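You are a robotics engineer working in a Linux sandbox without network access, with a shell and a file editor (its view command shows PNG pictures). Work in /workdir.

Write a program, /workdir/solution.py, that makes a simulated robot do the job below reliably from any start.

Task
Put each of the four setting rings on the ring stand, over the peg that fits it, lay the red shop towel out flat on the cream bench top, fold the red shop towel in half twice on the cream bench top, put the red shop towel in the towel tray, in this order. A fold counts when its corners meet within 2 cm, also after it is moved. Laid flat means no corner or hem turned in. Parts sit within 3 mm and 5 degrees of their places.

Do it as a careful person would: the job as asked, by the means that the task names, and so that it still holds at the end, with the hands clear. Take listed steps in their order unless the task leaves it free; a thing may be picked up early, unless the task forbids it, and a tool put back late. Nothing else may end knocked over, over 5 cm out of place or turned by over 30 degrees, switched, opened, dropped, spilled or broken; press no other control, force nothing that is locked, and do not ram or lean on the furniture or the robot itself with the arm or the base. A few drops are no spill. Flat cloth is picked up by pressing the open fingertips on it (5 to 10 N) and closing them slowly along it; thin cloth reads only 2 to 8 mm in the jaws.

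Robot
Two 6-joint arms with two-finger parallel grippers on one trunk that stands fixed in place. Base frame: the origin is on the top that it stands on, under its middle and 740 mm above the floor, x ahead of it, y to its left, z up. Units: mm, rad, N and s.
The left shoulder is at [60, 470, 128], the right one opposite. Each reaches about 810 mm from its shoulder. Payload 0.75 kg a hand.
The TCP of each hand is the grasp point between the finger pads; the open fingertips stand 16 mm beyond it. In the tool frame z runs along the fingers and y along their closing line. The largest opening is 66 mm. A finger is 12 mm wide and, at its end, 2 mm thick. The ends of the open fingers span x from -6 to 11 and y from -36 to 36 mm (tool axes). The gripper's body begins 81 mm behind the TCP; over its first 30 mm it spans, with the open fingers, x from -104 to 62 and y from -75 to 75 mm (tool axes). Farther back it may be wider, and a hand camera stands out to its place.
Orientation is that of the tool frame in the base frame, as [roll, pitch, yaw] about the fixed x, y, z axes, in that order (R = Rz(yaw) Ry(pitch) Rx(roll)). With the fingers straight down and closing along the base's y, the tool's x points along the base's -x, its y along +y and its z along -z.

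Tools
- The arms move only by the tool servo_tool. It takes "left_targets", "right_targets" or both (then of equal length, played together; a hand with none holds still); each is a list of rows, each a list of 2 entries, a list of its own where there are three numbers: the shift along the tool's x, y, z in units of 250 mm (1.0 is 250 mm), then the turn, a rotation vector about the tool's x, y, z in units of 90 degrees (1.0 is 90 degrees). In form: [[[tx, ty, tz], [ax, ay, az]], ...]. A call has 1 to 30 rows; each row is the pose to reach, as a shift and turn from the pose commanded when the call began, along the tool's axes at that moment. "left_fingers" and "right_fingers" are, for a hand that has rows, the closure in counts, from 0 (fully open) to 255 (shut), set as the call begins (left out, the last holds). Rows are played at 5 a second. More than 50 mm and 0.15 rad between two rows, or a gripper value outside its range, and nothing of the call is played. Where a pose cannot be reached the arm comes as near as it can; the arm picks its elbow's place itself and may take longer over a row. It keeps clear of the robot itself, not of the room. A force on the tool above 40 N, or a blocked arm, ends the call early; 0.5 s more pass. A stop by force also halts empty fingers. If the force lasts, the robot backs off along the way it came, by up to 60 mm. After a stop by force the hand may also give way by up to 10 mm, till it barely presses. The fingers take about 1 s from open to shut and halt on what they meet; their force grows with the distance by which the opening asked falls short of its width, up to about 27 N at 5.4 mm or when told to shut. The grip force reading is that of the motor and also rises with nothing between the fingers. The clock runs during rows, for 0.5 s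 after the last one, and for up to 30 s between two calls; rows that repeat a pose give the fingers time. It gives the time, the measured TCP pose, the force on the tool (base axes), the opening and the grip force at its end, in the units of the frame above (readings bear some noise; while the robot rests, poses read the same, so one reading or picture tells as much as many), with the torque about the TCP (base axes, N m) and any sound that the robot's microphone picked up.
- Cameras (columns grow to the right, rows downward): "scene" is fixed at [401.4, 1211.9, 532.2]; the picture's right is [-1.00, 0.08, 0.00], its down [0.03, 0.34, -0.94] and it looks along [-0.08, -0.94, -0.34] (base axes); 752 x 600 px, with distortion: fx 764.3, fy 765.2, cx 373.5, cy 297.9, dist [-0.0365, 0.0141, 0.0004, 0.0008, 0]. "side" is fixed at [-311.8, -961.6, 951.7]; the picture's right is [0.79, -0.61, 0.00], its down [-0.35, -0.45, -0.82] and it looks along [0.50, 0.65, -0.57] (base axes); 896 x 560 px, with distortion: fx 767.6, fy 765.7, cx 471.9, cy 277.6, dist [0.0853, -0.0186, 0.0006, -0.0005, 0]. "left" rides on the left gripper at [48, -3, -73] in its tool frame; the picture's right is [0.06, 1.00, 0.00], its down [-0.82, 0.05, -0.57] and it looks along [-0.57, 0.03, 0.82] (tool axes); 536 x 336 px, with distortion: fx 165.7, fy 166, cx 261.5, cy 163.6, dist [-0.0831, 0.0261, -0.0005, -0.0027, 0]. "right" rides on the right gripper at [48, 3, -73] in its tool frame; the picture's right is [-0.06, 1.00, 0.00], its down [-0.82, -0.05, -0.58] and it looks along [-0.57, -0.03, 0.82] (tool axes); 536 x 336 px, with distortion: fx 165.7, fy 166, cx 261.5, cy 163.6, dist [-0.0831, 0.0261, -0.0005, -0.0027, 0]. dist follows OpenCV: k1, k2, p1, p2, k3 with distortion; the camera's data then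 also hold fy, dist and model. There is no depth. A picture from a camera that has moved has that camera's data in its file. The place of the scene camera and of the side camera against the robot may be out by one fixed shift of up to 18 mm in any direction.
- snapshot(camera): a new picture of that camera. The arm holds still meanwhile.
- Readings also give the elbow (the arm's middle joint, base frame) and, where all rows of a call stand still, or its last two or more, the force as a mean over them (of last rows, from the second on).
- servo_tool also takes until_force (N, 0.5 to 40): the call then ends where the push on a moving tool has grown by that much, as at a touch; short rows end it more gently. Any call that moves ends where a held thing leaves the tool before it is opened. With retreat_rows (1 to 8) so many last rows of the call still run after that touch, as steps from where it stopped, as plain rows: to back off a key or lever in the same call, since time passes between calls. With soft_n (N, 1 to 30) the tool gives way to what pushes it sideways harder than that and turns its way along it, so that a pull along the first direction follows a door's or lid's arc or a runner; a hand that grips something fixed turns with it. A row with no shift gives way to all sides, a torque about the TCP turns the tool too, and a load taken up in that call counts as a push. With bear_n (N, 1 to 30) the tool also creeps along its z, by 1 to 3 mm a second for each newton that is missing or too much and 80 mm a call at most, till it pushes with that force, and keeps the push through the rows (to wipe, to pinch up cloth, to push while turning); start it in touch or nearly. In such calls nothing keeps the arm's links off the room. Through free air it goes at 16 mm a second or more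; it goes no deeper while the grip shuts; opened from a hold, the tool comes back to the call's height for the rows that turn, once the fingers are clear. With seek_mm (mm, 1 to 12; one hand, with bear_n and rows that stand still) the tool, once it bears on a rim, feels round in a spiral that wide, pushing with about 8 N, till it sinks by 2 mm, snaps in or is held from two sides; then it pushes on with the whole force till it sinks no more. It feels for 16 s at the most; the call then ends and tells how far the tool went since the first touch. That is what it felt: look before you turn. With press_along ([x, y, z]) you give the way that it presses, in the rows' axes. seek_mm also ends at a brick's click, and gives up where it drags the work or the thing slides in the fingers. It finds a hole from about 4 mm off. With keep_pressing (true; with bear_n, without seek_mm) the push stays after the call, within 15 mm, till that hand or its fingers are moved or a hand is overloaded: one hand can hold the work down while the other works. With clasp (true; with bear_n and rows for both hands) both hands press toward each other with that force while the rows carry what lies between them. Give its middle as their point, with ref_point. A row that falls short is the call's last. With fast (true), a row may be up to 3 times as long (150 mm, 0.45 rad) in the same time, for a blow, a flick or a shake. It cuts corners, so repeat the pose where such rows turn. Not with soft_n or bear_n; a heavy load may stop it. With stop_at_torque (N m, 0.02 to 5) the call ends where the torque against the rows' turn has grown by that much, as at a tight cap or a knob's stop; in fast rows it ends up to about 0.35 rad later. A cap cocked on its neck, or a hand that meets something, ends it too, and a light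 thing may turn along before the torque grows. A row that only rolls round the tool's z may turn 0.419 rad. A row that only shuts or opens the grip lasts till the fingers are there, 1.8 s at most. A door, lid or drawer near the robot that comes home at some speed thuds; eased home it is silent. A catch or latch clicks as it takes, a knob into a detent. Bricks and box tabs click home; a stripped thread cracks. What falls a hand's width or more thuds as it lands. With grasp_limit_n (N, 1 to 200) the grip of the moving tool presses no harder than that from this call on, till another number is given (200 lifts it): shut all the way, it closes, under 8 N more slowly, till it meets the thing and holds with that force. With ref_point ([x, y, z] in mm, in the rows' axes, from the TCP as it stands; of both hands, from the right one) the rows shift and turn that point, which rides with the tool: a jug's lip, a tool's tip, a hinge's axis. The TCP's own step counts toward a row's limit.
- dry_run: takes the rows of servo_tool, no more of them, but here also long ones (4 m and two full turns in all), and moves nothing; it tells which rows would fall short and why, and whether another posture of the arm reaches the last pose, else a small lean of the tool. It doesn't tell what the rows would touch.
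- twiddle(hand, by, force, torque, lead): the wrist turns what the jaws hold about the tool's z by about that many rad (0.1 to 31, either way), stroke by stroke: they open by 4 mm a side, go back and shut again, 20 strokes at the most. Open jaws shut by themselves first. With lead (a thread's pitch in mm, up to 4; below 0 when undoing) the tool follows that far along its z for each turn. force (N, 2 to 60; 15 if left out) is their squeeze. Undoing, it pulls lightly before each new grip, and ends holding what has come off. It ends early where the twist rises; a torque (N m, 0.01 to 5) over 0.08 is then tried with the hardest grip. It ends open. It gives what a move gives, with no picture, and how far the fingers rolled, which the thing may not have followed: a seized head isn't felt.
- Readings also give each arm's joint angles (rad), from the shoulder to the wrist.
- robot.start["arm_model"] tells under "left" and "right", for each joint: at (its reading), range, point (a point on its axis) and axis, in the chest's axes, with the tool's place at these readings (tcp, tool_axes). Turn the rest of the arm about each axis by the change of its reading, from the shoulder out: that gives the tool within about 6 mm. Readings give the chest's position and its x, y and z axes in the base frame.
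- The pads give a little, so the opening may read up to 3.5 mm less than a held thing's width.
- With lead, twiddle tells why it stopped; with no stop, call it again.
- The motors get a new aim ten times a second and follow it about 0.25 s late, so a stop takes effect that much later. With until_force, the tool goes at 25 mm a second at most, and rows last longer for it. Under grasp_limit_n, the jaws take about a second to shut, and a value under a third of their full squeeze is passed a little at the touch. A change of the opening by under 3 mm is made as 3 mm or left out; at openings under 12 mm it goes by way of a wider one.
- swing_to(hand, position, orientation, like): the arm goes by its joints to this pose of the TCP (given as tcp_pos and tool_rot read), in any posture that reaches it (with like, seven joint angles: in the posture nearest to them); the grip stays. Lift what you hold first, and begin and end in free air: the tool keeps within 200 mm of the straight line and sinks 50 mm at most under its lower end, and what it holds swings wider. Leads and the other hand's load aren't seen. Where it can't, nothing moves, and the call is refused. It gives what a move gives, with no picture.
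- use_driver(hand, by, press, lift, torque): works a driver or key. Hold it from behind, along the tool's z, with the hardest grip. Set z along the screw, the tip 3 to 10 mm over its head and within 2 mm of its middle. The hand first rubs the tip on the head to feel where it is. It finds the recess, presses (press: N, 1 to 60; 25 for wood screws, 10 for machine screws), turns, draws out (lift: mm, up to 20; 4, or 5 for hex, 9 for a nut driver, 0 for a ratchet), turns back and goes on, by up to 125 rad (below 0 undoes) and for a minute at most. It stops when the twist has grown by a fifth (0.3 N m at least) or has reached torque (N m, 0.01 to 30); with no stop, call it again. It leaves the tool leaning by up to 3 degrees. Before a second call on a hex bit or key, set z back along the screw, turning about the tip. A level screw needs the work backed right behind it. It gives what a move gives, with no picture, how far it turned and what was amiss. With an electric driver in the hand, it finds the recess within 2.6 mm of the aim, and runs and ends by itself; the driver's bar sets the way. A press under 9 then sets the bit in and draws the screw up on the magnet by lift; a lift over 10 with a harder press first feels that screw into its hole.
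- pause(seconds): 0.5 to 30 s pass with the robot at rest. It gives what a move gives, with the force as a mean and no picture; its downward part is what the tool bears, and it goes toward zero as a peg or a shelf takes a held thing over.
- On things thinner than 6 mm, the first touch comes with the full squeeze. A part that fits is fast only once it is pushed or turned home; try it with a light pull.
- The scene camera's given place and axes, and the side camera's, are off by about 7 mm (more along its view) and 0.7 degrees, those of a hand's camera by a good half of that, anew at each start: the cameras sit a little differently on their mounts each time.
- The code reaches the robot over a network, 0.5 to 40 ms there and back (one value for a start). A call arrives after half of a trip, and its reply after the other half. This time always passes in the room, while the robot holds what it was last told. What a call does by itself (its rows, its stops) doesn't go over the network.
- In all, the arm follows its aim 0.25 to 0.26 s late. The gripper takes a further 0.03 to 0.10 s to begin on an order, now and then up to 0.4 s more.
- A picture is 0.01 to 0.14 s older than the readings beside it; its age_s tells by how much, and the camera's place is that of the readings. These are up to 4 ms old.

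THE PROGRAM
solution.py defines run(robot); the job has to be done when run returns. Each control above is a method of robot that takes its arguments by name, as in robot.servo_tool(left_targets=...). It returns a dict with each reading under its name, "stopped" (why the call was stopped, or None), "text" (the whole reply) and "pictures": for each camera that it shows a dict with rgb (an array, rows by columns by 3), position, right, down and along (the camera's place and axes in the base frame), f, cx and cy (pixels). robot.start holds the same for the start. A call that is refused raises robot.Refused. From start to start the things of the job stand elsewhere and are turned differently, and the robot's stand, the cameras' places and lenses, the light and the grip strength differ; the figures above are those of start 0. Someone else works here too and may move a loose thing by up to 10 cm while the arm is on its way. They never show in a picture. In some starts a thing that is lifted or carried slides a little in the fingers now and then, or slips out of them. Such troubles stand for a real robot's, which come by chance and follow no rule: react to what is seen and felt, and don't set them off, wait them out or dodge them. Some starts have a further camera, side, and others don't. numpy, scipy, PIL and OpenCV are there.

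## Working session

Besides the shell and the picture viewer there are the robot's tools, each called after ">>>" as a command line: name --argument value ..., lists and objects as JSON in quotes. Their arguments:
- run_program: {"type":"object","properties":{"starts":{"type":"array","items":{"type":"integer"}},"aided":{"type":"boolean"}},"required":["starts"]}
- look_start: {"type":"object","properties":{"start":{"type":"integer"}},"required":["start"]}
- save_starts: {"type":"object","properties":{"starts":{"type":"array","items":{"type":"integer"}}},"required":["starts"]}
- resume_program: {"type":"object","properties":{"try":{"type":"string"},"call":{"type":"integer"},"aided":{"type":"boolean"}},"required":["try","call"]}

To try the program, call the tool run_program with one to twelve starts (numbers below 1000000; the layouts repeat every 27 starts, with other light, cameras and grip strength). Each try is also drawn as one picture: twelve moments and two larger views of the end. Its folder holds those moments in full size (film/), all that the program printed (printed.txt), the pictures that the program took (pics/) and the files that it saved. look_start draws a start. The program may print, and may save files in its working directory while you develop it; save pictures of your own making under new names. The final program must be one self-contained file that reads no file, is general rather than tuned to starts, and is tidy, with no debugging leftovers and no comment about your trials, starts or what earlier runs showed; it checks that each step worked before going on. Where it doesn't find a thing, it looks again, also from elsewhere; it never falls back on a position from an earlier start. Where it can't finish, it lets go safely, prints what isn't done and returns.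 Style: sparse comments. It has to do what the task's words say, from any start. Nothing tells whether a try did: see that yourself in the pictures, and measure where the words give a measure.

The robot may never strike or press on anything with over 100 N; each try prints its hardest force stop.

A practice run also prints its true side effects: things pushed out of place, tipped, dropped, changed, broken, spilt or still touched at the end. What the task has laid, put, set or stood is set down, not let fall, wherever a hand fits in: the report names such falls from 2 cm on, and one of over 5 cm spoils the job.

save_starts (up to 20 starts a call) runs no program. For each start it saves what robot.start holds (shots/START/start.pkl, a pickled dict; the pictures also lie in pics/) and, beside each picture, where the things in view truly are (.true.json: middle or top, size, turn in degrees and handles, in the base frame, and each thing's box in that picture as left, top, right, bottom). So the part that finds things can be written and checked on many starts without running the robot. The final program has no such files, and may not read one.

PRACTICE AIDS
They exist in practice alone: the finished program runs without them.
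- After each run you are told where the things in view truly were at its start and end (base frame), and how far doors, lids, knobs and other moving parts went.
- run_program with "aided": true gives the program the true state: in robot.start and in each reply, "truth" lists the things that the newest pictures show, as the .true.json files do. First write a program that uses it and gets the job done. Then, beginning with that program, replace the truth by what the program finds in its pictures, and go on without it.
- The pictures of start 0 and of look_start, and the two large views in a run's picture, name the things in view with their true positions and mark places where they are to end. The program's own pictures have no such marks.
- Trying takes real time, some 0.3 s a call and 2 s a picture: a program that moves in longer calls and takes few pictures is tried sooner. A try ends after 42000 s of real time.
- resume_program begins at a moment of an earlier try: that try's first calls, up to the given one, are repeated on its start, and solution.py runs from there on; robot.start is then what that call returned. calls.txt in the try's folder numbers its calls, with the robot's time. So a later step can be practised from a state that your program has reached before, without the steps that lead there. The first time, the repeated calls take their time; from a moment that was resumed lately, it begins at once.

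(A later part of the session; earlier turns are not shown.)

View /tmp/m.png

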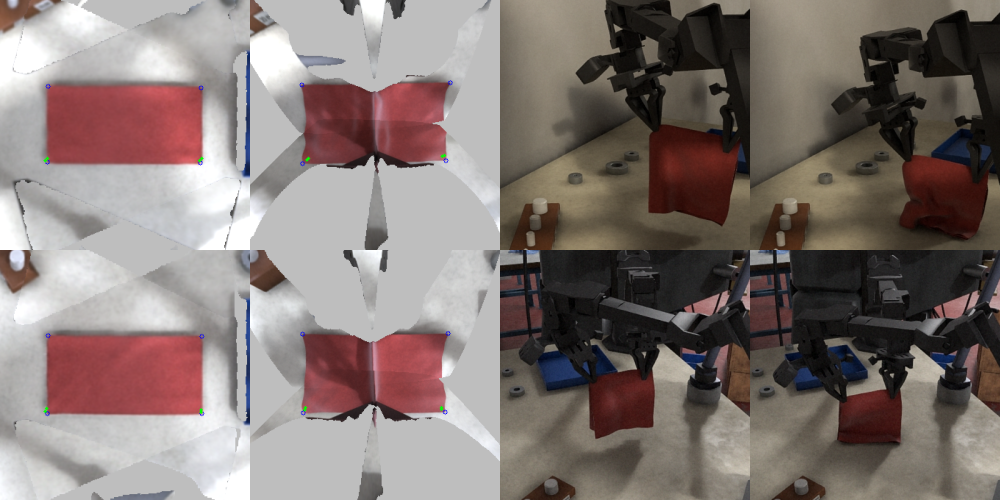

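```bash
cd /workdir && ls && wc -l src/*.py && cat src/f_towel.py
```

```text
dev
pics
runs
shots
solution.py
src
src_bak068
src_bak071
src_bak115
src_bak128
start0
   539 src/a_core.py
   116 src/b_calib.py
   317 src/c_scene.py
   345 src/d_rings.py
   160 src/e_shape.py
   605 src/f_towel.py
    45 src/g_job.py
  2127 total
# ---------------------------------------------------------------- the towel

AHEAD, LEFT = np.eye(2)
SIGN = {"left": 1.0, "right": -1.0}
OTHER = {"left": "right", "right": "left"}
FACING = {h: -SIGN[h] * np.pi / 2 for h in HANDS}
EAR = 48.0
FAR = 520.0
ROUNDS = 40
NIP = dict(W1=44, F1=8, b1=-3, W2=48, Wn=46, F2=7, b2=4, t2=0.8, skew=-2.5, tf=0.0, near=21, far=10, up=24, W3=30, z3=10, end=0)


class Towel:
    """Spreads the towel by its corners, then folds it by lifting each fold line and laying it down."""

    def __init__(self, rig, world):
        self.rig, self.world, self.arms = rig, world, rig.arms
        self.held, self.folds, self.stowed = set(), None, False

    @property
    def place(self):
        """The middle of the working area, beside the tray."""
        return np.array([280.0, max(35.0, self.world.tray[1] + 321.5)])

    @property
    def tray_hand(self):
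        return min(HANDS, key=lambda h: self.arms[h].span(self.world.tray))

    # ---- looking

    def look(self, centre, hands=HANDS, back=215.0, height=225.0, z=2.0, within=np.inf):
        """The outline from beside and above; again from elsewhere if the fingers hide some of it."""
        views, x = [], centre[0]
        for _ in range(3):
            goals = {}
            for h in hands:
                point = np.array([np.clip(x, 150, 480), np.clip(centre[1] + SIGN[h] * back, -600, 600)])
                heading = FACING[h] if SIGN[h] * point[1] < 330 else self.arms[h].outward(centre)
                goals[h] = reaching(self.arms[h], at(point, height), attitude(heading, -0.45))
            self.rig.travel(goals, floor=CLEAR, widths={h: OPEN for h in hands})
            views += [self.rig.look(h) for h in hands]
            shape = Shape(views, self.world, z)
            hidden = shape.hidden[shape.hidden[:, 0] < within, 0]
            if len(hidden) < 3:
                break
            x += 0.6 * (hidden[np.abs(hidden - x).argmax()] - x)
        return shape

    def look_closely(self, shape):
        """The outline again, with each corner seen from right above."""
        views = list(shape.views)
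        for x in (-1, 1):
            spots = {h: shape.extreme(unit([x, SIGN[h]])) + [8 * x, 22 * SIGN[h]] for h in HANDS}
            self.rig.move({h: reaching(self.arms[h], at(p, 115), attitude(FACING[h], -0.1)) for h, p in spots.items()}, 42)
            views += [self.rig.look(h) for h in HANDS]
        shape = Shape(views, self.world)  #DBG
        dbg_blunt(shape)  #DBG
        return shape  #DBG
        return Shape(views, self.world)

    def search(self):
        self.park(HANDS)
        try:
            return Shape(survey(self.rig), self.world, 10.0)
        except Lost:
            return Shape(survey(self.rig, rise=-40), self.world, 10.0)

    def find(self, centre, **view):
        """Look where the towel should be, or else everywhere."""
        try:
            shape = self.look(centre, **view)
            return shape if len(shape.hidden) < 40 else self.search()
        except Lost:
            return self.search()

    def park(self, hands):
        self.rig.travel({h: self.arms[h].rest for h in hands}, floor=CLEAR, rest=0)

    # ---- taking hold and letting go

    def room(self, T, width):
        return self.world.gap(carry(T, hand_points(width)), ["towel"]).min()

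    def can_pinch(self, hand, T, width, other=None):
        return (self.arms[hand].reaches(T, 588) and self.room(T, width) > 7
                and (other is None or hand_gap(T, other) > 15))

    def single_pinch(self, hand, point, heading, width, turns=(0.0,)):
        """The most upright pose at that point with both fingertips level, and its cost."""
        arm, other = self.arms[hand], self.arms[OTHER[hand]].true if self.held else None
        options = [(2 * abs(lean) + abs(turn) + 0.15 * abs(wrap(heading + turn + flip - arm.outward(point))),
                    heading + turn + flip, lean)
                   for turn in turns for flip in (0, np.pi) for lean in (0, 0.12, -0.12, 0.25, -0.25, 0.4, 0.55, 0.7)]
        for cost, turned, lean in sorted(options):
            T = tip_pose(at(point, 0), attitude(turned, lean))
            if self.can_pinch(hand, T, width, other):
                return cost, T
        return np.inf, None

    def pair_pinch(self, a, b, width, first=None):
        """Poses for both hands at two points, closing across the line between them; `first` stands upright at a."""
        options = []
        for points in [{h: a, OTHER[h]: b} for h in HANDS if first in (None, h)]:
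            line = unit(points["right"] - points["left"])
            if line[1] > 0.45:
                continue
            choices = {}
            for h in HANDS:
                poses = [((5 if h == first else 1) * (abs(lean) + 3 * lean ** 2) + 0.2 * flip / np.pi,
                          tip_pose(at(points[h], 0), attitude(bearing(SIGN[h] * line) + flip, lean)))
                         for flip in (0, np.pi) for lean in (0, 0.1, -0.1, 0.2, -0.2, 0.3, -0.3, 0.4, -0.4, 0.5, 0.6)]
                choices[h] = [(cost + 0.01 * max(self.arms[h].stretch(T) - 570, 0), T)
                              for cost, T in poses if self.can_pinch(h, T, width)]
            options += [(c + d, A, B) for c, A in choices["left"] for d, B in choices["right"]]
        for _, A, B in sorted(options, key=lambda option: option[0]):
            if hand_gap(A, B) > 18:
                return {"left": A, "right": B}
        return None

    def aside(self, hand, T):
        """The same attitude, higher and on that arm's own side."""
        return self.rig.raised(self.arms[hand], shifted(T, at(SIGN[hand] * 90 * LEFT, 0)), 110)

    def bear(self, widths, force, rows, slides=None, **options):
        """Push down while the fingers go to these widths and the hands slide that far."""
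        down = unit(np.sum([-self.arms[h].true[2, :3] for h in widths], 0))
        paths = {h: [arm.joints(shifted(arm.tool(arm.command), at((k + 1) / rows * slides[h], 0) if slides else 0))
                     for k in range(rows)] for h, arm in self.arms.items() if h in widths}
        self.rig.send(paths, widths, bear_n=force, press_along=down.tolist(), **options)

    def hover(self, poses, width, high, force=5.0):
        rig, opening = self.rig, dict(zip(poses, np.broadcast_to(width, len(poses))))
        above = {h: rig.raised(self.arms[h], T, T[2, 3] + high + 40) for h, T in poses.items()}
        if len(poses) == 2:
            rig.travel({h: self.aside(h, T) for h, T in poses.items()}, floor=110, widths=opening, rest=0)
            rig.move({h: [rig.raised(self.arms[h], T, 75), T] for h, T in above.items()}, rest=0)
        else:
            rig.travel(above, floor=CLEAR, widths=opening, rest=0)
        # a soft arm creeps outward as it presses
        rig.move({h: shifted(T, at((1 - 0.3 * force) * way(self.arms[h].outward(T[:3, 3])), high + 1))
                  for h, T in poses.items()}, step=6, rest=2)
        dbg_pinch('hover', rig, poses)  #DBG

    def gather(self, poses, width, force, high=3.0, least=1.5, most=OPEN):
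        """Press the open fingertips on the cloth and shut them along it."""
        rig, opening = self.rig, dict(zip(poses, np.broadcast_to(width, len(poses))))
        self.hover(poses, width, high, force)
        self.held |= set(poses)
        self.bear(opening, force, 8)
        dbg_pinch('pressed', rig, poses)  #DBG
        self.bear({h: 0 for h in poses}, force, 2)
        dbg_pinch('shut', rig, poses)  #DBG
        if not all(least <= self.arms[h].width <= most for h in poses):
            self.bear(opening, force, 4)
            self.withdraw(poses)
            raise Missed("the fingers didn't catch the towel")
        for h in poses:
            rig.get_in_step(h, shifted(poses[h], 14 * UP))

    def withdraw(self, hands):
        self.held -= set(hands)
        rig, goals = self.rig, {}
        for h in hands:
            T = self.arms[h].true
            clear = shifted(T, 45 * unit(UP - T[:3, 2]))
            goals[h] = [rig.raised(self.arms[h], T, clear[2, 3]) if not self.arms[h].reaches(clear) else clear]
        rig.move(goals, step=10, rest=0)
        if len(goals) == 2:
            rig.move({h: self.aside(h, g[0]) for h, g in goals.items()}, rest=0)

    def release(self, hands, width=24.0):
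        self.rig.grip({h: width for h in hands}, rows=3)
        self.withdraw(hands)

    def lowest(self, hand, xy, R):
        """How far down the fingertips can go there."""
        return next((z for z in (14.0, 35.0) if self.room(reaching(self.arms[hand], at(xy, z), R), 40) > 12), 58.0)

    def last_held(self, shape):
        return np.mean([self.arms[h].true[:2, 3] for h in self.held], 0) if self.held else shape.centre

    def let_go(self):
        """After trouble: lower what is still held and open both hands."""
        hands, goals = sorted(self.held), {}
        for h in hands:
            arm, point = self.arms[h], tip_of(self.arms[h].true)
            R = attitude(bearing(-arm.true[:2, 0]))
            goals[h] = reaching(arm, at(point, min(point[2], self.lowest(h, point, R))), R)
        for step in (lambda: self.rig.move(goals, step=20), lambda: self.release(hands, 40)) if hands else ():
            try:
                step()
            except Trouble as trouble:
                dbg('TROUBLE in let_go', trouble)  #DBG
                self.rig.pause()
        self.held = set()

    def sweep(self, origins, attitudes, direction, path, step=20.0):
        """Carry the hands in step through distances along a direction and heights."""
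        path = list(path)
        self.rig.move({h: [reaching(self.arms[h], at(p + s * direction, z), attitudes[h]) for s, z in path]
                       for h, p in origins.items()}, step=step)

    def abreast(self, x, apart):
        return {h: np.array([x, self.place[1] + SIGN[h] * apart / 2]) for h in HANDS}

    def lift_route(self, hand, goals, height, R, turn=0.0):
        """Up and over to the goals, the hands keeping their distance; this one turns so far and ends in attitude R."""
        arm = self.arms[hand]
        first = np.mean([tip_of(self.arms[h].true)[:2] for h in goals], 0)
        last, start = np.mean(list(goals.values()), 0), tip_of(arm.true)
        spoke, unturned = start[:2] - first, pose(0, rot_z(-turn) @ R)
        swing = wrap(bearing(goals[hand] - last) - bearing(spoke))
        return [reaching(arm, at(first + t * (last - first) + rot_z(t * swing)[:2, :2] @ spoke, max(start[2], z * height)),
                         rot_z(t * turn) @ blend(arm.true, unturned, t)[:3, :3])
                for t, z in ((0.02, 0.25), (0.15, 0.55), (0.3, 0.75), (0.45, 0.87), (0.6, 0.94), (0.8, 0.98), (1, 1))]

    def hoist(self, origins, direction, path, turn):
        """Lift to the start of a path, turning the hands as nearly by `turn` as the rest of it allows."""
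        starts = {h: p + path[0][0] * direction for h, p in origins.items()}
        choices = {h: [] for h in starts}
        for h, off, lean in itertools.product(starts, np.arange(-21, 22) * 0.3, (0.0, 0.3, 0.55)):
            arm = self.arms[h]
            if abs(turn + off) > 4.8:
                continue
            R = attitude(bearing(-arm.true[:2, 0]) + turn + off, lean, FACING[h])
            route = self.lift_route(h, starts, path[0][1], R, turn + off)
            route += [reaching(arm, at(origins[h] + s * direction, max(z, 58)), R) for s, z in path[1:]]
            if arm.can_follow([arm.true] + route[1:]) and min(self.room(T, 10) for T in route[1:]) > 8:
                twist = abs(off) if len(starts) == 2 else abs(wrap(off)) + 0.05 * abs(turn + off)
                choices[h].append((twist + lean, R, route))
        for choice in sorted(itertools.product(*choices.values()), key=lambda c: sum(hand[0] for hand in c))[:400]:
            costs, attitudes, routes = zip(*choice)
            if len(routes) == 1 or min(map(hand_gap, *routes)) > 12:
                dbg('  hoist', turn, np.array(costs))  #DBG
                self.rig.move({h: route[:1 - len(path)] for h, route in zip(starts, routes)}, step=25)
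                return dict(zip(starts, attitudes))
        raise Trouble("no room to lift the towel")

    def between(self):
        return tip_of(self.arms["left"].true) - tip_of(self.arms["right"].true)

    def hoist_abreast(self, x, direction, path):
        """Lift with both hands, the line between them along y; gives their attitudes and their distance."""
        apart, turn = norm(self.between()), wrap(np.pi / 2 - bearing(self.between()))
        return self.hoist(self.abreast(x, apart), direction, path, turn), apart

    def fling(self, ends, attitudes, direction, path, low=None):
        """Land the towel with a swing, as a hem that comes straight down tucks under; then draw it out."""
        self.rig.pause(1.0)
        self.rig.follow({h: [self.arms[h].joints(reaching(self.arms[h], at(p + s * direction, z), attitudes[h]))
                             for s, z in path[1:]] for h, p in ends.items()}, fast=True)
        dbg('  flung', len(path), [tip_of(self.arms[h].true).round() for h in ends], STATE['t'] - STATE['t0'])  #DBG
        dbg_snap('flung')  #DBG
        low = low or max(self.lowest(h, ends[h], attitudes[h]) for h in ends)
        self.sweep(ends, attitudes, direction, [(-20, max(low, 36)), (0, low)], 25)

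    def stretch(self):
        """Draw the hands apart until the towel is taut between them."""
        for _ in range(8):
            before = norm(self.between())
            if before > 300:
                break
            self.rig.move({h: shifted(arm.true, at(12 * SIGN[h] * LEFT, 0)) for h, arm in self.arms.items()}, step=6)
            dbg('  stretch', '-', before, norm(self.between()), [a.force for a in self.arms.values()])  #DBG
            if norm(self.between()) - before < 19.5:
                break
        return norm(self.between()) - 4

    def smooth_off(self, width, direction):
        """Open on the bench, which flattens the pinch, and draw the slack out from behind it."""
        opening = {h: width + 2 for h in HANDS}
        self.bear({h: 0 for h in HANDS}, 5, 5)
        self.bear(opening, 5, 5)
        self.bear(opening, 4, 6, {h: 26 * direction + 5 * SIGN[h] * LEFT for h in HANDS})
        self.withdraw(HANDS)

    # ---- spreading

    def tip_grips(self, hand, shape, tip, attempt, toward=None):
        """Ways to pinch the hem beside a tip; after two misses, with one finger on the bench."""
        for turn, (extra, ear) in itertools.product((1, -1), enumerate((EAR, EAR + 22, EAR + 52))):
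            width = 44 + 10 * (attempt % 2)
            depth, spot, out = shape.beside(tip, turn, ear + width / 2 - 22, width)
< truncated lines 304-342 >
... self.take_outermost(shape, attempt)
        self.trail(holder, out)
        free = OTHER[holder]
        for attempt in range(4):
            shape = self.look(self.place + [60, 0], [free], 190, within=FAR - 130)
            if not attempt and shape.extreme(-AHEAD)[0] > FAR - 235:
                dbg('OP redraw')  #DBG
                self.park([free])
                self.draw_out(holder)
                shape = self.look(self.place + [60, 0], [free], 190, within=FAR - 130)
            try:
                self.take(self.tip_grips(free, shape, shape.extreme(-AHEAD), attempt, self.arms[holder].true[:2, 3]))
                break
            except Missed:
                if attempt == 3:
                    raise
        attitudes, _ = self.hoist_abreast(470.0, AHEAD, swing(230) + [(0, 0)])
        apart = self.stretch()
        dbg_snap('hang2')  #DBG
        self.fling(self.abreast(470.0, apart), attitudes, AHEAD, swing(230))
        self.release(HANDS, 40)

    def hem_grips(self, shape, suspect, width, inset, ear):
        """Poses near both ends of what looks most like a hem, and its way out."""
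        def merit(hem):
            return min(hem.length, SIDE) - 3 * hem.bow - 40 * max(hem.out @ suspect, 0) + 20 * abs(hem.out[0])

        for hem in sorted(shape.straights(), key=merit, reverse=True):
            spots = np.array([hem.point(s, inset) for s in np.linspace(ear, hem.length - ear, 80)])
            spots = spots[shape.depth(spots - width / 2 * hem.out) > 12]
            poses = self.pair_pinch(spots[0], spots[-1], width) if len(spots) > 50 else None
            dbg('  hem', hem.start, 'length', hem.length, 'bow', hem.bow, 'out', hem.out, merit(hem), poses is not None)  #DBG
            if poses is not None:
                return poses, hem.out
        return None, None

    def lay_by_hem(self, poses, out, width, inset):
        """Lift the towel by one hem and draw it out toward `out`, turned along x; gives the way it went."""
        self.gather(poses, width, 8)
        direction = AHEAD * np.sign(across(out) @ self.between()[:2])
        end, path = 512.0 if direction[0] > 0 else 155.0, swing(SIDE - inset - 15)
        attitudes, apart = self.hoist_abreast(end, direction, path + [(0, 0)])
        dbg_snap('hang3')  #DBG
        self.fling(self.abreast(end, apart), attitudes, direction, path, 9)
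        self.smooth_off(width, direction)
        return direction

    def fingertip(self, hand, start, slide, heading, width=0.0):
        """A pose at `start` from which the hand can slide that far."""
        end = max(start, start + slide, key=lambda p: norm(p - self.place))
        T = self.single_pinch(hand, end, heading, width, (0.0, 0.4, -0.4, 0.8, -0.8))[1]
        if T is None:
            raise Trouble("a corner of the towel is out of reach")
        return shifted(T, at(start - end, 0))

    def square(self, shape):
        """Slide two opposite corners to where they belong."""
        middle = shape.corners.mean(0)
        centre, outs = np.clip(middle, self.place - [25, 12], self.place + [110, 25]), np.sign(shape.corners - middle)
        slides = centre + (SIDE / 2 + 2) * outs - shape.corners
        spots = shape.corners - 24 * unit(shape.corners - middle)
        k = np.sum((slides * outs).reshape(2, 2, 2), (0, 2)).argmax()
        ends = dict(zip(HANDS, sorted((k, k + 2), key=lambda j: -outs[j, 1])))
        dbg('OP square', slides[list(ends.values())].round().tolist())  #DBG
        self.hover({h: self.fingertip(h, spots[j], slides[j], self.arms[h].outward(spots[j])) for h, j in ends.items()}, 0, 4)
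        shut, rows = dict.fromkeys(HANDS, 0), int(norm(slides[[k, k + 2]]).max() / 7) + 3
        self.bear(shut, 5, 6)
        self.bear(shut, 5, rows, {h: slides[j] + 4 * unit(slides[j]) for h, j in ends.items()})
        return centre

    def tidy(self, shape):
        """Square an open towel up; gives its outline and whether it now lies flat."""
        for step in range(4):
            shape = self.look_closely(shape)
            blunt, skewed = shape.blunt().max(), abs(shape.skew()) > 4.5 or abs(shape.side(AHEAD).out[1]) > 0.045
            flat = blunt < SHARP and shape.is_folded(0)
            if flat and not skewed or step == 3 or blunt > SHARP + 1.5 or shape.area < 0.93:
                return shape, flat
            try:
                centre = self.square(shape)
            except Trouble as trouble:
                dbg('TROUBLE', trouble)  #DBG
                self.rig.pause()
                return self.find(shape.centre), False
            dbg_keep(self, 'tidy')  #DBG
            shape = self.find(centre)

    def spread(self, shape):
        """Gives the towel's outline once it lies flat."""
        suspect, laid, misses, stalls, best = np.zeros(2), False, 0, 0, 0.0
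        laid = STATE.get('laid')  #DBG
        for attempt in range(ROUNDS):
            dbg('spread', attempt, 'area', shape.area, shape.measure())  #DBG
            if shape.area > (0.94 if laid else 0.98) and abs(shape.side(AHEAD).out[1]) < 0.35 and not misses:
                shape, flat = self.tidy(shape)
                if flat:
                    return shape
                if laid and shape.blunt().max() > SHARP:
                    suspect = 2 * unit(shape.corners[shape.blunt().argmax()] - shape.centre)
            stalls, best = (0, shape.area) if shape.area > best + 0.04 else (stalls + 1, best)
            width = 38 + 6 * min(misses, 2)
            inset = width / 2 + 4
            poses, out = None, None
            if shape.area > 0.45 and stalls < (9 if shape.area > 0.75 else 1):
                poses, out = self.hem_grips(shape, suspect, width, inset, 20 + 7 * (misses % 3))
            try:
                if np.mean(self.over_tray(shape.inside) > 0) > 0.2:
                    self.fetch(shape)
                    centre, best = self.place + [140, 0], 0.0
                elif poses is not None:
                    # what has curled under does so again, unless the towel is turned over
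                    over = laid and shape.area > 0.8
                    dbg('OP ' + ('flip' if over else 'plain'))  #DBG
                    suspect = self.lay_by_hem(poses, -out if over else out, width, inset)
                    centre, laid = self.place + [60 + 75 * suspect[0], 0], not over
                else:
                    self.unfurl(shape, misses)
                    suspect, laid, centre, best = AHEAD, False, self.place + [100, 0], 0.0
                misses = 0
            except Trouble as trouble:
                dbg('TROUBLE', trouble)  #DBG
                misses += isinstance(trouble, Missed)
                stalls -= isinstance(trouble, Missed) and misses < 3
                centre = self.last_held(shape)
                self.let_go()
            dbg_keep(self, 'spread')  #DBG
            shape = self.inspect(centre, 0)
        raise Trouble("the towel doesn't lie flat")

    # ---- folding

    def pinch_fold(self, ends, width, force, high, least, first=None):
        poses = self.pair_pinch(*ends, np.max(width), first)
        if poses is None:
            raise Trouble("the fold line is out of reach")
        self.gather(poses, width, force, high, least, 7.2)
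        return poses

    def grip_deeper(self, hand, poses):
        """Raise a ridge and take it again lower down, so that the inner layer is held too."""
        self.rig.move({h: shifted(T, NIP['up'] * UP) for h, T in poses.items()}, step=10)
        dbg_stack('raised', self)  #DBG
        self.rig.grip({hand: NIP['W3']}, rows=2)
        self.rig.move({hand: shifted(poses[hand], NIP['z3'] * UP)}, step=8)
        self.rig.grip({hand: 0}, rows=2)
        dbg_stack('again', self)  #DBG
        if min(arm.width for arm in self.arms.values()) < 1.5:
            raise Missed("the fingers didn't catch the fold")

    def carry_fold(self, starts, attitudes, direction, paths, step):
        """Go through distances, heights and tilts; a tilt points the fingers along the trailing cloth."""
        def station(hand, s, z, tilt):
            arm, point = self.arms[hand], starts[hand] + s * direction
            home = -way(arm.outward(point))
            # the wrist passes its straight posture only in the arm's own plane
            axis = at(across(home if home @ direction > 0.9 else direction), 0)
            return reaching(arm, at(point, z), rot(tilt * axis) @ attitudes[hand])

        def go(share):
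            self.rig.move({h: [station(h, s, z, share * tilt) for s, z, tilt in paths[h]] for h in HANDS}, step=step)

        try:
            go(1.0)
        except Refusal:
            dbg('TROUBLE tilt')  #DBG
            go(0.0)

    def first_fold(self, shape, misses):
        ends = [shape.side(d * LEFT).middle(16) + NIP['b1'] * AHEAD for d in (1, -1)]
        self.pinch_fold(ends, NIP['W1'] + 2 * misses, NIP['F1'] + misses, 3, 1.0)
        attitudes, apart = self.hoist_abreast(105.0, AHEAD, [(0, 170), (120, 70), (250, 12)])
        dbg_snap('hang4')  #DBG
        self.rig.pause(0.7)
        self.carry_fold(self.abreast(105.0, apart), attitudes, AHEAD, {h: FIRST_DRAPE for h in HANDS}, 22)
        self.release(HANDS)
        return self.place + 10 * AHEAD

    def second_fold(self, shape, misses):
        hand, edge, crease = self.tray_hand, shape.side(-AHEAD), shape.side(AHEAD)
        direction = unit(edge.point(edge.length - 25, 0) - edge.point(25, 0))
        inward, near = across(direction), edge.middle(NIP['near']) - NIP['b2'] * direction
        ends = near, near + inward * ((crease.middle(NIP['far']) - near) @ inward) + NIP['skew'] * direction
        widths = np.array([NIP['Wn'] if h == hand else NIP['W2'] for h in HANDS])
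        dbg_stack('before', self, direction)  #DBG
        poses = self.pinch_fold(ends, widths + misses, NIP['F2'] + misses, 4, 1.5, hand)
        self.grip_deeper(hand, poses)
        attitudes = {h: T[:3, :3] for h, T in poses.items()}
        starts = {hand: ends[0], OTHER[hand]: ends[1] + 5 * inward}
        end = (self.place - near) @ direction + NIP['end']
        lift = [(0, 40, 0), (0, 100, 0), (0, 165, 0), (end + SECOND_DRAPE[0][0], 165, 0)]
        for path, step in ((lift, 18), ([(end + s, z, tilt) for s, z, tilt in SECOND_DRAPE], 28)):
            self.rig.pause(0.7)
            paths = {hand: [(s, z, NIP['t2'] * tilt) for s, z, tilt in path],
                     OTHER[hand]: [(s, z + 14 * (z > 30), NIP['tf'] * tilt) for s, z, tilt in path]}
            self.carry_fold(starts, attitudes, direction, paths, step)
            dbg_snap('hang5')  #DBG
            dbg_stack('carried', self)  #DBG
        self.release(HANDS)
        dbg_stack('released', self)  #DBG
        return shape.centre + (end - 70) * direction

    # ---- the tray

    def check_tray(self):
        rig, world, hand = self.rig, self.world, self.tray_hand
        rig.make_room(hand)
        rig.travel({hand: look_pose(self.arms[hand], at(world.tray, 0), 230)}, floor=CLEAR, widths={hand: OPEN})
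        place, agree, share = fit_outline([rig.look(hand)], tray_outline, world.tray, (5, 5, 0.1), (14, 7, 3))
        dbg('tray', place - world.tray, agree, share)  #DBG
        if agree > 15 and share > 0.4:
            world.tray = place
        elif "tray" in look_around(rig, world):
            raise Lost("can't find the towel tray")

    def over_tray(self, xy):
        """How far inside the tray's rim."""
        return -box_gap(at(xy, 0), self.world.tray, TRAY_HALF, 1e3)

    def stow(self, shape, misses):
        """Take the folded towel by its last crease and draw it over the rim into the tray."""
        self.check_tray()
        hand, tray, crease, width = self.tray_hand, self.world.tray, shape.side(-LEFT), 28 + 3 * misses
        T = self.single_pinch(hand, crease.middle(3 + misses), bearing(crease.along), width)[1]
        if T is None:
            raise Trouble("the folded towel is out of reach")
        # a narrow bite with the outer finger on the bench doesn't pull the top layer back
        first = tip_of(T)[:2]
        self.gather({hand: tip_pose(at(first, 0), rot(0.25 * at(crease.along, 0)) @ T[:3, :3])}, width, 7, 6)
        dbg_snap('pinched')  #DBG
        direction = max(way(tray[2] + np.arange(4) * np.pi / 2), key=lambda d: d @ crease.out)
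        R = rot_z(bearing(direction) - bearing(crease.out)) @ attitude(bearing(-T[:2, 0]))
        rim = tray[:2] - (TRAY_HALF[0] + 25) * direction
        self.rig.move({hand: [reaching(self.arms[hand], at(first + t * (rim - first), z), blend(T, pose(0, R), t)[:3, :3])
                              for t, z in ((0.2, 45), (0.6, 68), (1, 75))]}, step=14)
        self.sweep({hand: tray[:2]}, {hand: R}, direction, [(-20, 75), (30, 50), (76, 20)], 14)
        self.release([hand])
        dbg_stack('stowed', self)  #DBG
        return tray[:2]

    def fetch(self, shape):
        """Take the towel off the tray again."""
        hand, inside = self.tray_hand, self.over_tray(shape.inside)
        best = np.minimum(shape.depth(shape.inside[::9]), np.abs(inside[::9]) - 20).argmax()
        spot = shape.inside[::9][best]
        heading = self.arms[hand].outward(spot)
        self.park([OTHER[hand]])
        self.gather({hand: reaching(self.arms[hand], at(spot, 4), attitude(heading))}, 50, 9, 14)
        self.trail(hand, AHEAD)
        self.release([hand], 40)

    # ---- step by step

    def inspect(self, centre, folds):
        if self.over_tray(centre) > -30:
            self.park([OTHER[self.tray_hand]])
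            return self.find(centre, hands=[self.tray_hand], back=-45, z=9)
        return self.find(centre, back=195, height=170, z=5) if folds >= 2 else self.find(centre)

    def finish(self):
        """After each step the outline tells whether to go on, to try again or to begin anew."""
        shape, misses = self.search(), 0
        for _ in range(20):
            if self.folds is None:
                shape, self.folds, misses = self.spread(shape), 0, 0
                dbg_stage(self, 'flat', shape)  #DBG
            try:
                centre = (self.first_fold, self.second_fold, self.stow)[self.folds](shape, misses)
                aim, misses = self.folds + 1, misses + 1
            except Trouble as trouble:
                dbg('TROUBLE', trouble)  #DBG
                centre = self.last_held(shape)
                aim, misses = self.folds, misses + 1
                self.let_go()
            shape = self.inspect(centre, aim)
            dbg_stage(self, 'step%d' % aim, shape)  #DBG
            inside = self.over_tray(shape.rim)
            if self.folds == 2 and shape.is_folded(2) and inside.min() > 0:
                self.stowed = True
                return
            if self.folds < 2 and aim > self.folds and shape.is_folded(aim):
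                self.folds, misses = aim, 0
            elif misses > 3 or inside.max() > 0 or not shape.is_folded(self.folds):
                self.folds = None
        raise Trouble("the towel doesn't stay neatly folded")
```

```bash
cd /workdir && cat dev/x_g3.py && cat dev/go.sh && cat dev/x_w3.py && cat dev/x_full.py && cat src/g_job.py
```

```text
def offsets(T,ends,direction):
    s=Shape([T.rig.look(h) for h in HANDS],T.world,3)
    return np.array([np.mean([(s.extreme(unit(d*direction+side*across(direction)))-p)@direction for d in (1,-1)]) for p,side in zip(ends,(-1,1))])
def fold2(self, shape, q):
    hand, edge, crease = self.tray_hand, shape.side(-AHEAD), shape.side(AHEAD); rig=self.rig
    direction = unit(edge.point(edge.length - 25, 0) - edge.point(25, 0))
    inward, near = across(direction), edge.middle(NIP['near']) - NIP['b2'] * direction
    ends = near, near + inward * ((crease.middle(NIP['far']) - near) @ inward) + NIP['skew'] * direction
    widths = np.array([NIP['Wn'] if h == hand else NIP['W2'] for h in HANDS])
    dbg_stack('before', self, direction)
    poses = self.pinch_fold(ends, widths, NIP['F2'], 4, 1.5, hand)
    if q.get('see'): rig.move({h: shifted(T, NIP['up'] * UP) for h, T in poses.items()}, step=10); dbg('RESULT seen',offsets(self,ends,direction))
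    self.grip_deeper(hand, poses)
    attitudes = {h: T[:3, :3] for h, T in poses.items()}
    starts = {hand: ends[0], OTHER[hand]: ends[1] + 5 * inward}
    end = (self.place - near) @ direction + NIP['end']
    P=q['path']
    lift = [(0, 40, 0), (0, 100, 0), (0, 165, 0), (end + P[0][0], P[0][1], 0)]
    two=lambda path:{hand: path, OTHER[hand]: [(s, z + 14 * (z > 30), 0) for s, z, tilt in path]}
    rig.pause(0.7); self.carry_fold(starts, attitudes, direction, two(lift), 18); dbg_snap('hang5'); dbg_stack('carried', self); rig.pause(0.7)
    rig.follow({h:[self.arms[h].joints(reaching(self.arms[h],at(starts[h]+(end+s)*direction,z),attitudes[h])) for s,z,_ in p] for h,p in two([(s,z,0) for s,z in P[1:]]).items()},fast=True)
    dbg('RESULT took',STATE['t']-STATE['t0']); dbg_snap('hang5'); dbg_stack('carried', self)
    self.carry_fold(starts, attitudes, direction, two([(end-60,80,q.get('t',0.3)),(end-15,40,q.get('t',0.3)),(end,14,q.get('t',0.3))]), 18)
    self.release(HANDS); dbg_stack('released', self)
def run0(robot):
    v=NEXT(); ck=v.pop('ck'); T=load(robot,ck); NIP.update(v.get('nip',{}))
    n=int(ck.split('_')[-1]); L=[l for l in open('/workdir/runs/'+ck.split('/')[0]+'/log.txt') if 'STAGE flat' in l and int(l.split()[0][1:])<n]
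    STATE['flatx']=np.array(eval(L[-1].split('|')[-1]))[:,0]
    fold2(T,Shape([T.rig.look(h) for h in HANDS],T.world),v)
#!/bin/bash
cd /workdir/dev; cat xlib.py $1 > /tmp/x.py; python3 build.py /tmp/x.py; cd /tmp; python3 -c "import sys; sys.path.insert(0,'/workdir'); import solution"
_inspect=Towel.inspect
def _spy(s,c,f):
    if STATE['t']>LIMIT and not f: raise Trouble('time')
    return _inspect(s,c,f)
Towel.inspect=_spy; LIMIT=750
def run0(robot):
    T=quick(robot)
    try: T.finish(); dbg('END done')
    except Trouble as e: dbg('FAILED',e)
_inspect=Towel.inspect; _finish=Towel.finish
def _spy(s,c,f):
    if STATE['t']>LIMIT and not f: raise Trouble('time')
    return _inspect(s,c,f)
def _again(s):
    while 1:
        _finish(s); dbg('FINISHED')
        if STATE['t']>LIMIT-150: return
        s.folds=None
Towel.inspect=_spy; Towel.finish=_again; LIMIT=1300
if 'start' in os.getcwd():
    EAR=[48,75][VARIANT()%2]
    if VARIANT()//2%2: NIP.update(t2=0.5,tf=0.3,end=30)


# ---------------------------------------------------------------- the job

def get_bearings(rig, world):
    for rise in (0, -40, 30):
        views = survey(rig, rise)
        if calibrate(rig.arms, views):
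            missing = world.read(views)
            dbg('missing', missing)  #DBG
            if not {"bench", "tray", "stand"} & set(missing):
                return
    raise Trouble("can't make out the bench, the ring stand and the towel tray")


def left_undone(world, towel):
    steps = [("the %s ring on its peg" % name, i in world.seated) for i, name in enumerate(RINGS)]
    steps += [("the towel laid flat", towel.folds is not None), ("the towel folded twice", towel.folds == 2),
              ("the towel in the tray", towel.stowed)]
    return [step for step, done in steps if not done]


def run(robot):
    robot = dbg_begin(robot)  #DBG
    rig = Rig(robot)
    world = World(rig.arms)
    rings, towel = Rings(rig, world), Towel(rig, world)

    def work():
        get_bearings(rig, world)
        rings.seat_all()
        dbg_keep(towel, 'rings', rings)  #DBG
        rings.move_aside(at(towel.place - [10, 0], 0), np.array([280, 235]))
        dbg_keep(towel, 'aside', rings)  #DBG
        towel.finish()

    for step in (work, rings.free_hand, towel.let_go, rings.put_back, lambda: towel.park(HANDS)):
        try:
            step()
        except Trouble as trouble:
            dbg('FAILED', trouble)  #DBG
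            print("Stopped:", trouble)
    undone = left_undone(world, towel)
    dbg_end(world, rings, undone)  #DBG
    print("Not done: " + ", ".join(undone) if undone else "Done.")
```

```bash
cd /workdir && sed -n 295,345p src/f_towel.py && cat src/e_shape.py && cat dev/xlib.py
```

```text
        if not grips:
            raise Trouble("the towel is out of reach")
        _, hand, T, width, out = min(grips, key=lambda grip: grip[0])
        if not self.held:
            self.park([OTHER[hand]])
        self.gather({hand: T}, width, 8, high=6)
        return hand, out

    def take_outermost(self, shape, attempt):
        tips = [shape.extreme(direction) for direction in compass(12)]
        return self.take((cost - 0.04 * norm(tip - shape.centre), *grip)
                         for tip in tips for h in HANDS for cost, *grip in self.tip_grips(h, shape, tip, attempt))

    def trail(self, hand, out):
        """Let the towel hang from one hand and draw it out along the bench, so that a corner comes last."""
        end = {hand: self.abreast(FAR, 90.0)[hand]}
        attitudes = self.hoist(end, AHEAD, swing(380) + [(0, 0)], -bearing(out))
        dbg_snap('hang1')  #DBG
        self.fling(end, attitudes, AHEAD, swing(380))

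    def draw_out(self, hand):
        """Raise a trailed towel that has buckled and lay it down at its full length."""
        end, path = {hand: self.abreast(FAR, 90.0)[hand]}, [(-300, 330), (-170, 230), (-20, 50), (0, 20)]
        self.sweep(end, self.hoist(end, AHEAD, path, 0.0), AHEAD, path[1:], 35)

    def unfurl(self, shape, attempt):
        """Hang the towel by two opposite corners and lay it down again, its hems trailing."""
        holder, out = self.take_outermost(shape, attempt)
        self.trail(holder, out)
        free = OTHER[holder]
        for attempt in range(4):
            shape = self.look(self.place + [60, 0], [free], 190, within=FAR - 130)
            if not attempt and shape.extreme(-AHEAD)[0] > FAR - 235:
                dbg('OP redraw')  #DBG
                self.park([free])
                self.draw_out(holder)
                shape = self.look(self.place + [60, 0], [free], 190, within=FAR - 130)
            try:
                self.take(self.tip_grips(free, shape, shape.extreme(-AHEAD), attempt, self.arms[holder].true[:2, 3]))
                break
            except Missed:
                if attempt == 3:
                    raise
        attitudes, _ = self.hoist_abreast(470.0, AHEAD, swing(230) + [(0, 0)])
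        apart = self.stretch()
        dbg_snap('hang2')  #DBG
        self.fling(self.abreast(470.0, apart), attitudes, AHEAD, swing(230))
        self.release(HANDS, 40)

    def hem_grips(self, shape, suspect, width, inset, ear):
        """Poses near both ends of what looks most like a hem, and its way out."""
# ---------------------------------------------------------------- the towel's outline

SIDE = 308.0
WHOLE, HALF = (294, 326), (138, 175)
SHARP = 7.0


class Shape:
    """The towel as seen from above, with the four-cornered figure that fits it best."""

    def __init__(self, views, world, z=2.0):
        grid = Grid(world.low, world.high, 1.5)
        points, total, weights = grid.points(z), 0.0, 1e-12
        for view in views:
            tone = view.sample(view.unhidden(0.5), points, np.nan)
            weight = np.isfinite(tone[..., 0]) * (view.eye[2] / norm(points - view.eye)) ** 10 / view.eye[2] ** 2
            total, weights = total + np.nan_to_num(tone) * weight[..., None], weights + weight
        mask = largest(grow(grow(is_red(total / weights[..., None]), 2), -2))
        if mask.sum() * grid.cell ** 2 < 4000:
            raise Lost("can't see the towel")
        rim = max(cv2.findContours(mask.astype(np.uint8), cv2.RETR_EXTERNAL, cv2.CHAIN_APPROX_NONE)[0], key=len)
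        self.rim = grid.place(rim[:, 0, ::-1])
        self.views, self.grid, self.mask = views, grid, grid.polygon(self.rim)
        self.hidden = self.rim[grid.value(grow(weights < 1e-11, 3), self.rim) > 0.5]
        self.inside = grid.xy[self.mask]
        self.centre, self.area = self.inside.mean(0), len(self.inside) * (grid.cell / SIDE) ** 2
        turn = rectangle_of(grid, self.mask)[0][2]
        self.corners = np.array([self.extreme(way(turn + (k + 0.5) * np.pi / 2)) for k in range(4)])
        self.sides = [Side(self.rim, self.corners[k - 1], self.corners[k]) for k in range(4)]
        dbg_shape(self, total / weights[..., None])  #DBG

    def extreme(self, direction):
        reach = self.rim @ direction
        return self.rim[reach > reach.max() - 1.2].mean(0) + 2 * direction

    def side(self, direction):
        return max(self.sides, key=lambda side: side.out @ direction)

    def straights(self):
        """Fairly straight stretches of the outline that are no longer than a hem."""
        bends = np.vstack([cv2.approxPolyDP(self.rim.astype(np.float32), 5, True)[:, 0], self.corners])
        sides = [Side(self.rim, a, b) for a, b in itertools.permutations(bends, 2) if 205 < norm(a - b) < SIDE + 20]
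        return [side for side in sides if side.bow < 22 and np.ptp(side.s[np.abs(side.t) < 22]) < SIDE + 30]

    def depth(self, xy):
        inner = cv2.distanceTransform(self.mask.astype(np.uint8), cv2.DIST_L2, 5) * self.grid.cell
        return self.grid.value(inner, xy)

    def beside(self, tip, turn, ear, width):
        """A spot just inside the outline, `ear` from a tip going one way round, and the way out there."""
        rim = np.roll(self.rim, -norm(self.rim - tip).argmin(), 0)[::turn]
        first, last = [np.argmax(norm(rim - tip) > ear + d * width / 2) for d in (-1, 1)]
        ends, out = rim[[first, last]], across(unit(rim[last] - rim[first]))
        spots = [(self.depth(ends - inset * d).min(), ends.mean(0) - inset * d, d)
                 for d in (out, -out) for inset in (6, 10, 14)]
        return max(spots, key=lambda spot: spot[0])

    def box(self):
        """Where the lines of the four sides meet."""
        lines = [side.line() for side in self.sides]
        return np.array([np.linalg.lstsq([a[:2], b[:2]], [a[2], b[2]], rcond=None)[0]
                         for a, b in zip(lines, lines[1:] + lines[:1])])

    def measure(self):
        """The lengths of the sides, the most that a corner lacks and the most that a side strays."""
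        box = self.box()
        lacks = max(norm(self.rim - corner).min() for corner in box)
        strays = max(Side(self.rim, box[k - 1], box[k]).bow for k in range(4))
        return norm(box - np.roll(box, 1, 0)), lacks, strays

    def blunt(self, depth=28.0):
        """About how much is missing from the tip of each corner."""
        depths = [(corner - self.inside) @ unit(corner - self.centre) for corner in self.corners]
        return np.array([np.sqrt(np.sum(d < d.min() + depth)) * self.grid.cell - depth for d in depths])

    def skew(self):
        """How far two opposite sides are shifted against each other."""
        first, second = norm(self.corners[:2] - self.corners[2:])
        return (first - second) / np.sqrt(2)

    def is_folded(self, folds):
        """Whether this is the neat outline of the towel folded so many times."""
        lengths, lacks, strays = self.measure()
        low, high = np.transpose([HALF] * 2 * folds + [WHOLE] * (4 - 2 * folds))
        return np.all((np.sort(lengths) > low) & (np.sort(lengths) < high)) and max(lacks, strays) < (11, 16, 18)[folds]


class Side:
    """A stretch of the outline between two corners, counterclockwise."""

    def __init__(self, rim, start, end):
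        self.start, self.length, self.along = start, norm(end - start), unit(end - start)
        self.out = -across(self.along)
        self.s, self.t = (rim - start) @ self.along, (rim - start) @ self.out
        self.bow = max(abs(self.offset(s)) for s in np.linspace(0.04, 0.96, 24) * self.length)

    def offset(self, s):
        near = np.abs(self.s - s) < 2
        return self.t[near].max() if near.any() else -SIDE

    def line(self):
        """Outward normal and offset of the line along the middle of this stretch."""
        s = np.linspace(0.15, 0.85, 20) * self.length
        slope, offset = np.polyfit(s, [self.offset(k) for k in s], 1)
        normal = unit(self.out - slope * self.along)
        return np.r_[normal, normal @ (self.start + offset * self.out)]

    def point(self, s, inset):
        t = np.median([self.offset(s + d) for d in (-14, -7, 0, 7, 14)])
        return self.start + s * self.along + (t - inset) * self.out

    def middle(self, inset):
        """Halfway between the neighbouring sides."""
        s = self.s[(self.t < -10) & (self.t > -45)]
        ends = [part for part in (s[s < self.length / 4], s[s > self.length * 3 / 4]) if len(part)]
        return self.point(np.mean([np.median(e) for e in ends]) if len(ends) == 2 else self.length / 2, inset)


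# middle and half size of the parts of a hand, in its tool frame
HAND_BOXES = np.array([[0, 0, -7, 9, 40, 23], [0, 0, -55, 20, 60, 26], [0, 0, -96, 35, 75, 15],
                       [-62, 0, -115, 63, 25, 35], [32, 0, -90, 32, 20, 25], [0, 0, -185, 42, 42, 75]], float)
HAND_CLOUD = np.vstack([box[:3] + box[3:] * list(itertools.product((-1, 0, 1), repeat=3)) for box in HAND_BOXES])


def hand_gap(A, B):
    """Room between two hands."""
    clouds = np.vstack([carry(invert(A) @ B, HAND_CLOUD), carry(invert(B) @ A, HAND_CLOUD)])
    return solid_gap(np.abs(clouds[:, None] - HAND_BOXES[:, :3]) - HAND_BOXES[:, 3:]).min()


def tip_pose(point, R):
    return pose(np.asarray(point, float) - TIP * R[:, 2], R)


def tip_of(T):
    return carry(T, [0, 0, TIP])


def reaching(arm, point, R):
    """The fingertips at a point, leaning out from the shoulder as far as reach demands."""
    axis = at(across(way(arm.outward(point))), 0)
    for lean in np.arange(0, 1.5, 0.02):
        T = tip_pose(point, rot(-lean * axis) @ R)
        if arm.stretch(T) < 580:
            break
    return T


# distances, heights and tilts that bring a hanging fold down with its lower end dragging
FIRST_DRAPE = [(0, 150, 0.3), (62, 123, 0.48), (145, 80, 0.6), (234, 42, 0.6), (250, 14, 0.36)]
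SECOND_DRAPE = [(-205, 145, 1.0), (-95, 95, 1.0), (-25, 45, 0.9), (0, 14, 0.5)]


def swing(length):
    """Distances and heights, one a row, that swing so long a cloth out behind and bring it down aslant."""
    top = length + 45
    out = [(s, top) for s in (-55, -120, -220, -320)[int(length < 300):]]
    return out + [(-215, top - 0.28 * length), (-190, top - 0.28 * length - min(125, 0.5 * length))]


def load(robot,RUN):
    rig,x=restore(robot,Rig,Arm,RUN); world=World(rig.arms); world.__dict__.update(x['world'])
    T=Towel(rig,world); T.folds=x.get('folds'); T.rings=STATE['rings']=Rings(rig,world); T.rings.home=x.get('home')
    return T
run0=run
def run(robot):
    import traceback
    try: run0(robot)
    except Exception: dbg('CRASH',traceback.format_exc()); print('crash')
def quick(robot):
    robot=dbg_begin(robot); rig=Rig(robot); world=World(rig.arms); rings,T=Rings(rig,world),Towel(rig,world)
    get_bearings(rig,world); dbg_keep(T,'aside',rings); return T
def cstate(shape):
    """for each true corner: its box corner, kind, inward displacement, z"""
    C=corners(); B=shape.box(); out=[]
    for c in C:
        b=B[norm(B-c[:2]).argmin()]; d=norm(b-c[:2])
        out.append((b,'B' if c[2]>3 and (d>11 or c[2]>9) else 'A' if d>13 else '.',int(d),int(c[2])))
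    return out
def cstr(S): return ' '.join('%s%d/%d'%s[1:] for s in S)
def zoom(T,p,out,tag,turns=(0,)):
    h='left' if out[1]>0 else 'right'; arm=T.arms[h]; T.park([OTHER[h]])
    for lean,z,turn in [(-0.2,45,0)]+[(0.75,28,t) for t in turns]:
        for extra in (0,0.4,-0.4,0.8,-0.8,1.2,-1.2):
            hd=bearing(-out)+turn+extra; G=tip_pose(at(p-(25 if lean>0 else -25)*way(hd),z),attitude(hd,lean))
            if arm.reaches(G,595) and T.room(G,66)>6: break
        else: continue
        T.rig.travel({h:G},floor=90,widths={h:OPEN}); dbg_hand(tag,h,at(p,4),60,3)
    T.withdraw([h])
def report(T,centre,tag):
    s=T.look_closely(T.look(centre)); dbg('RESULT',tag,cstr(cstate(s)),s.blunt().round(),'area %.2f skew %.0f turn %.2f'%(s.area,s.skew(),bearing(s.side(AHEAD).out)),[int(x.length) for x in s.sides],[int(x.bow) for x in s.sides],'top',truth('red shop towel')['top_z']); return s
def geometry(s,k):
    B=s.box(); b=B[norm(B-corners()[k,:2]).argmin()]; return b,unit(b-B.mean(0))
```

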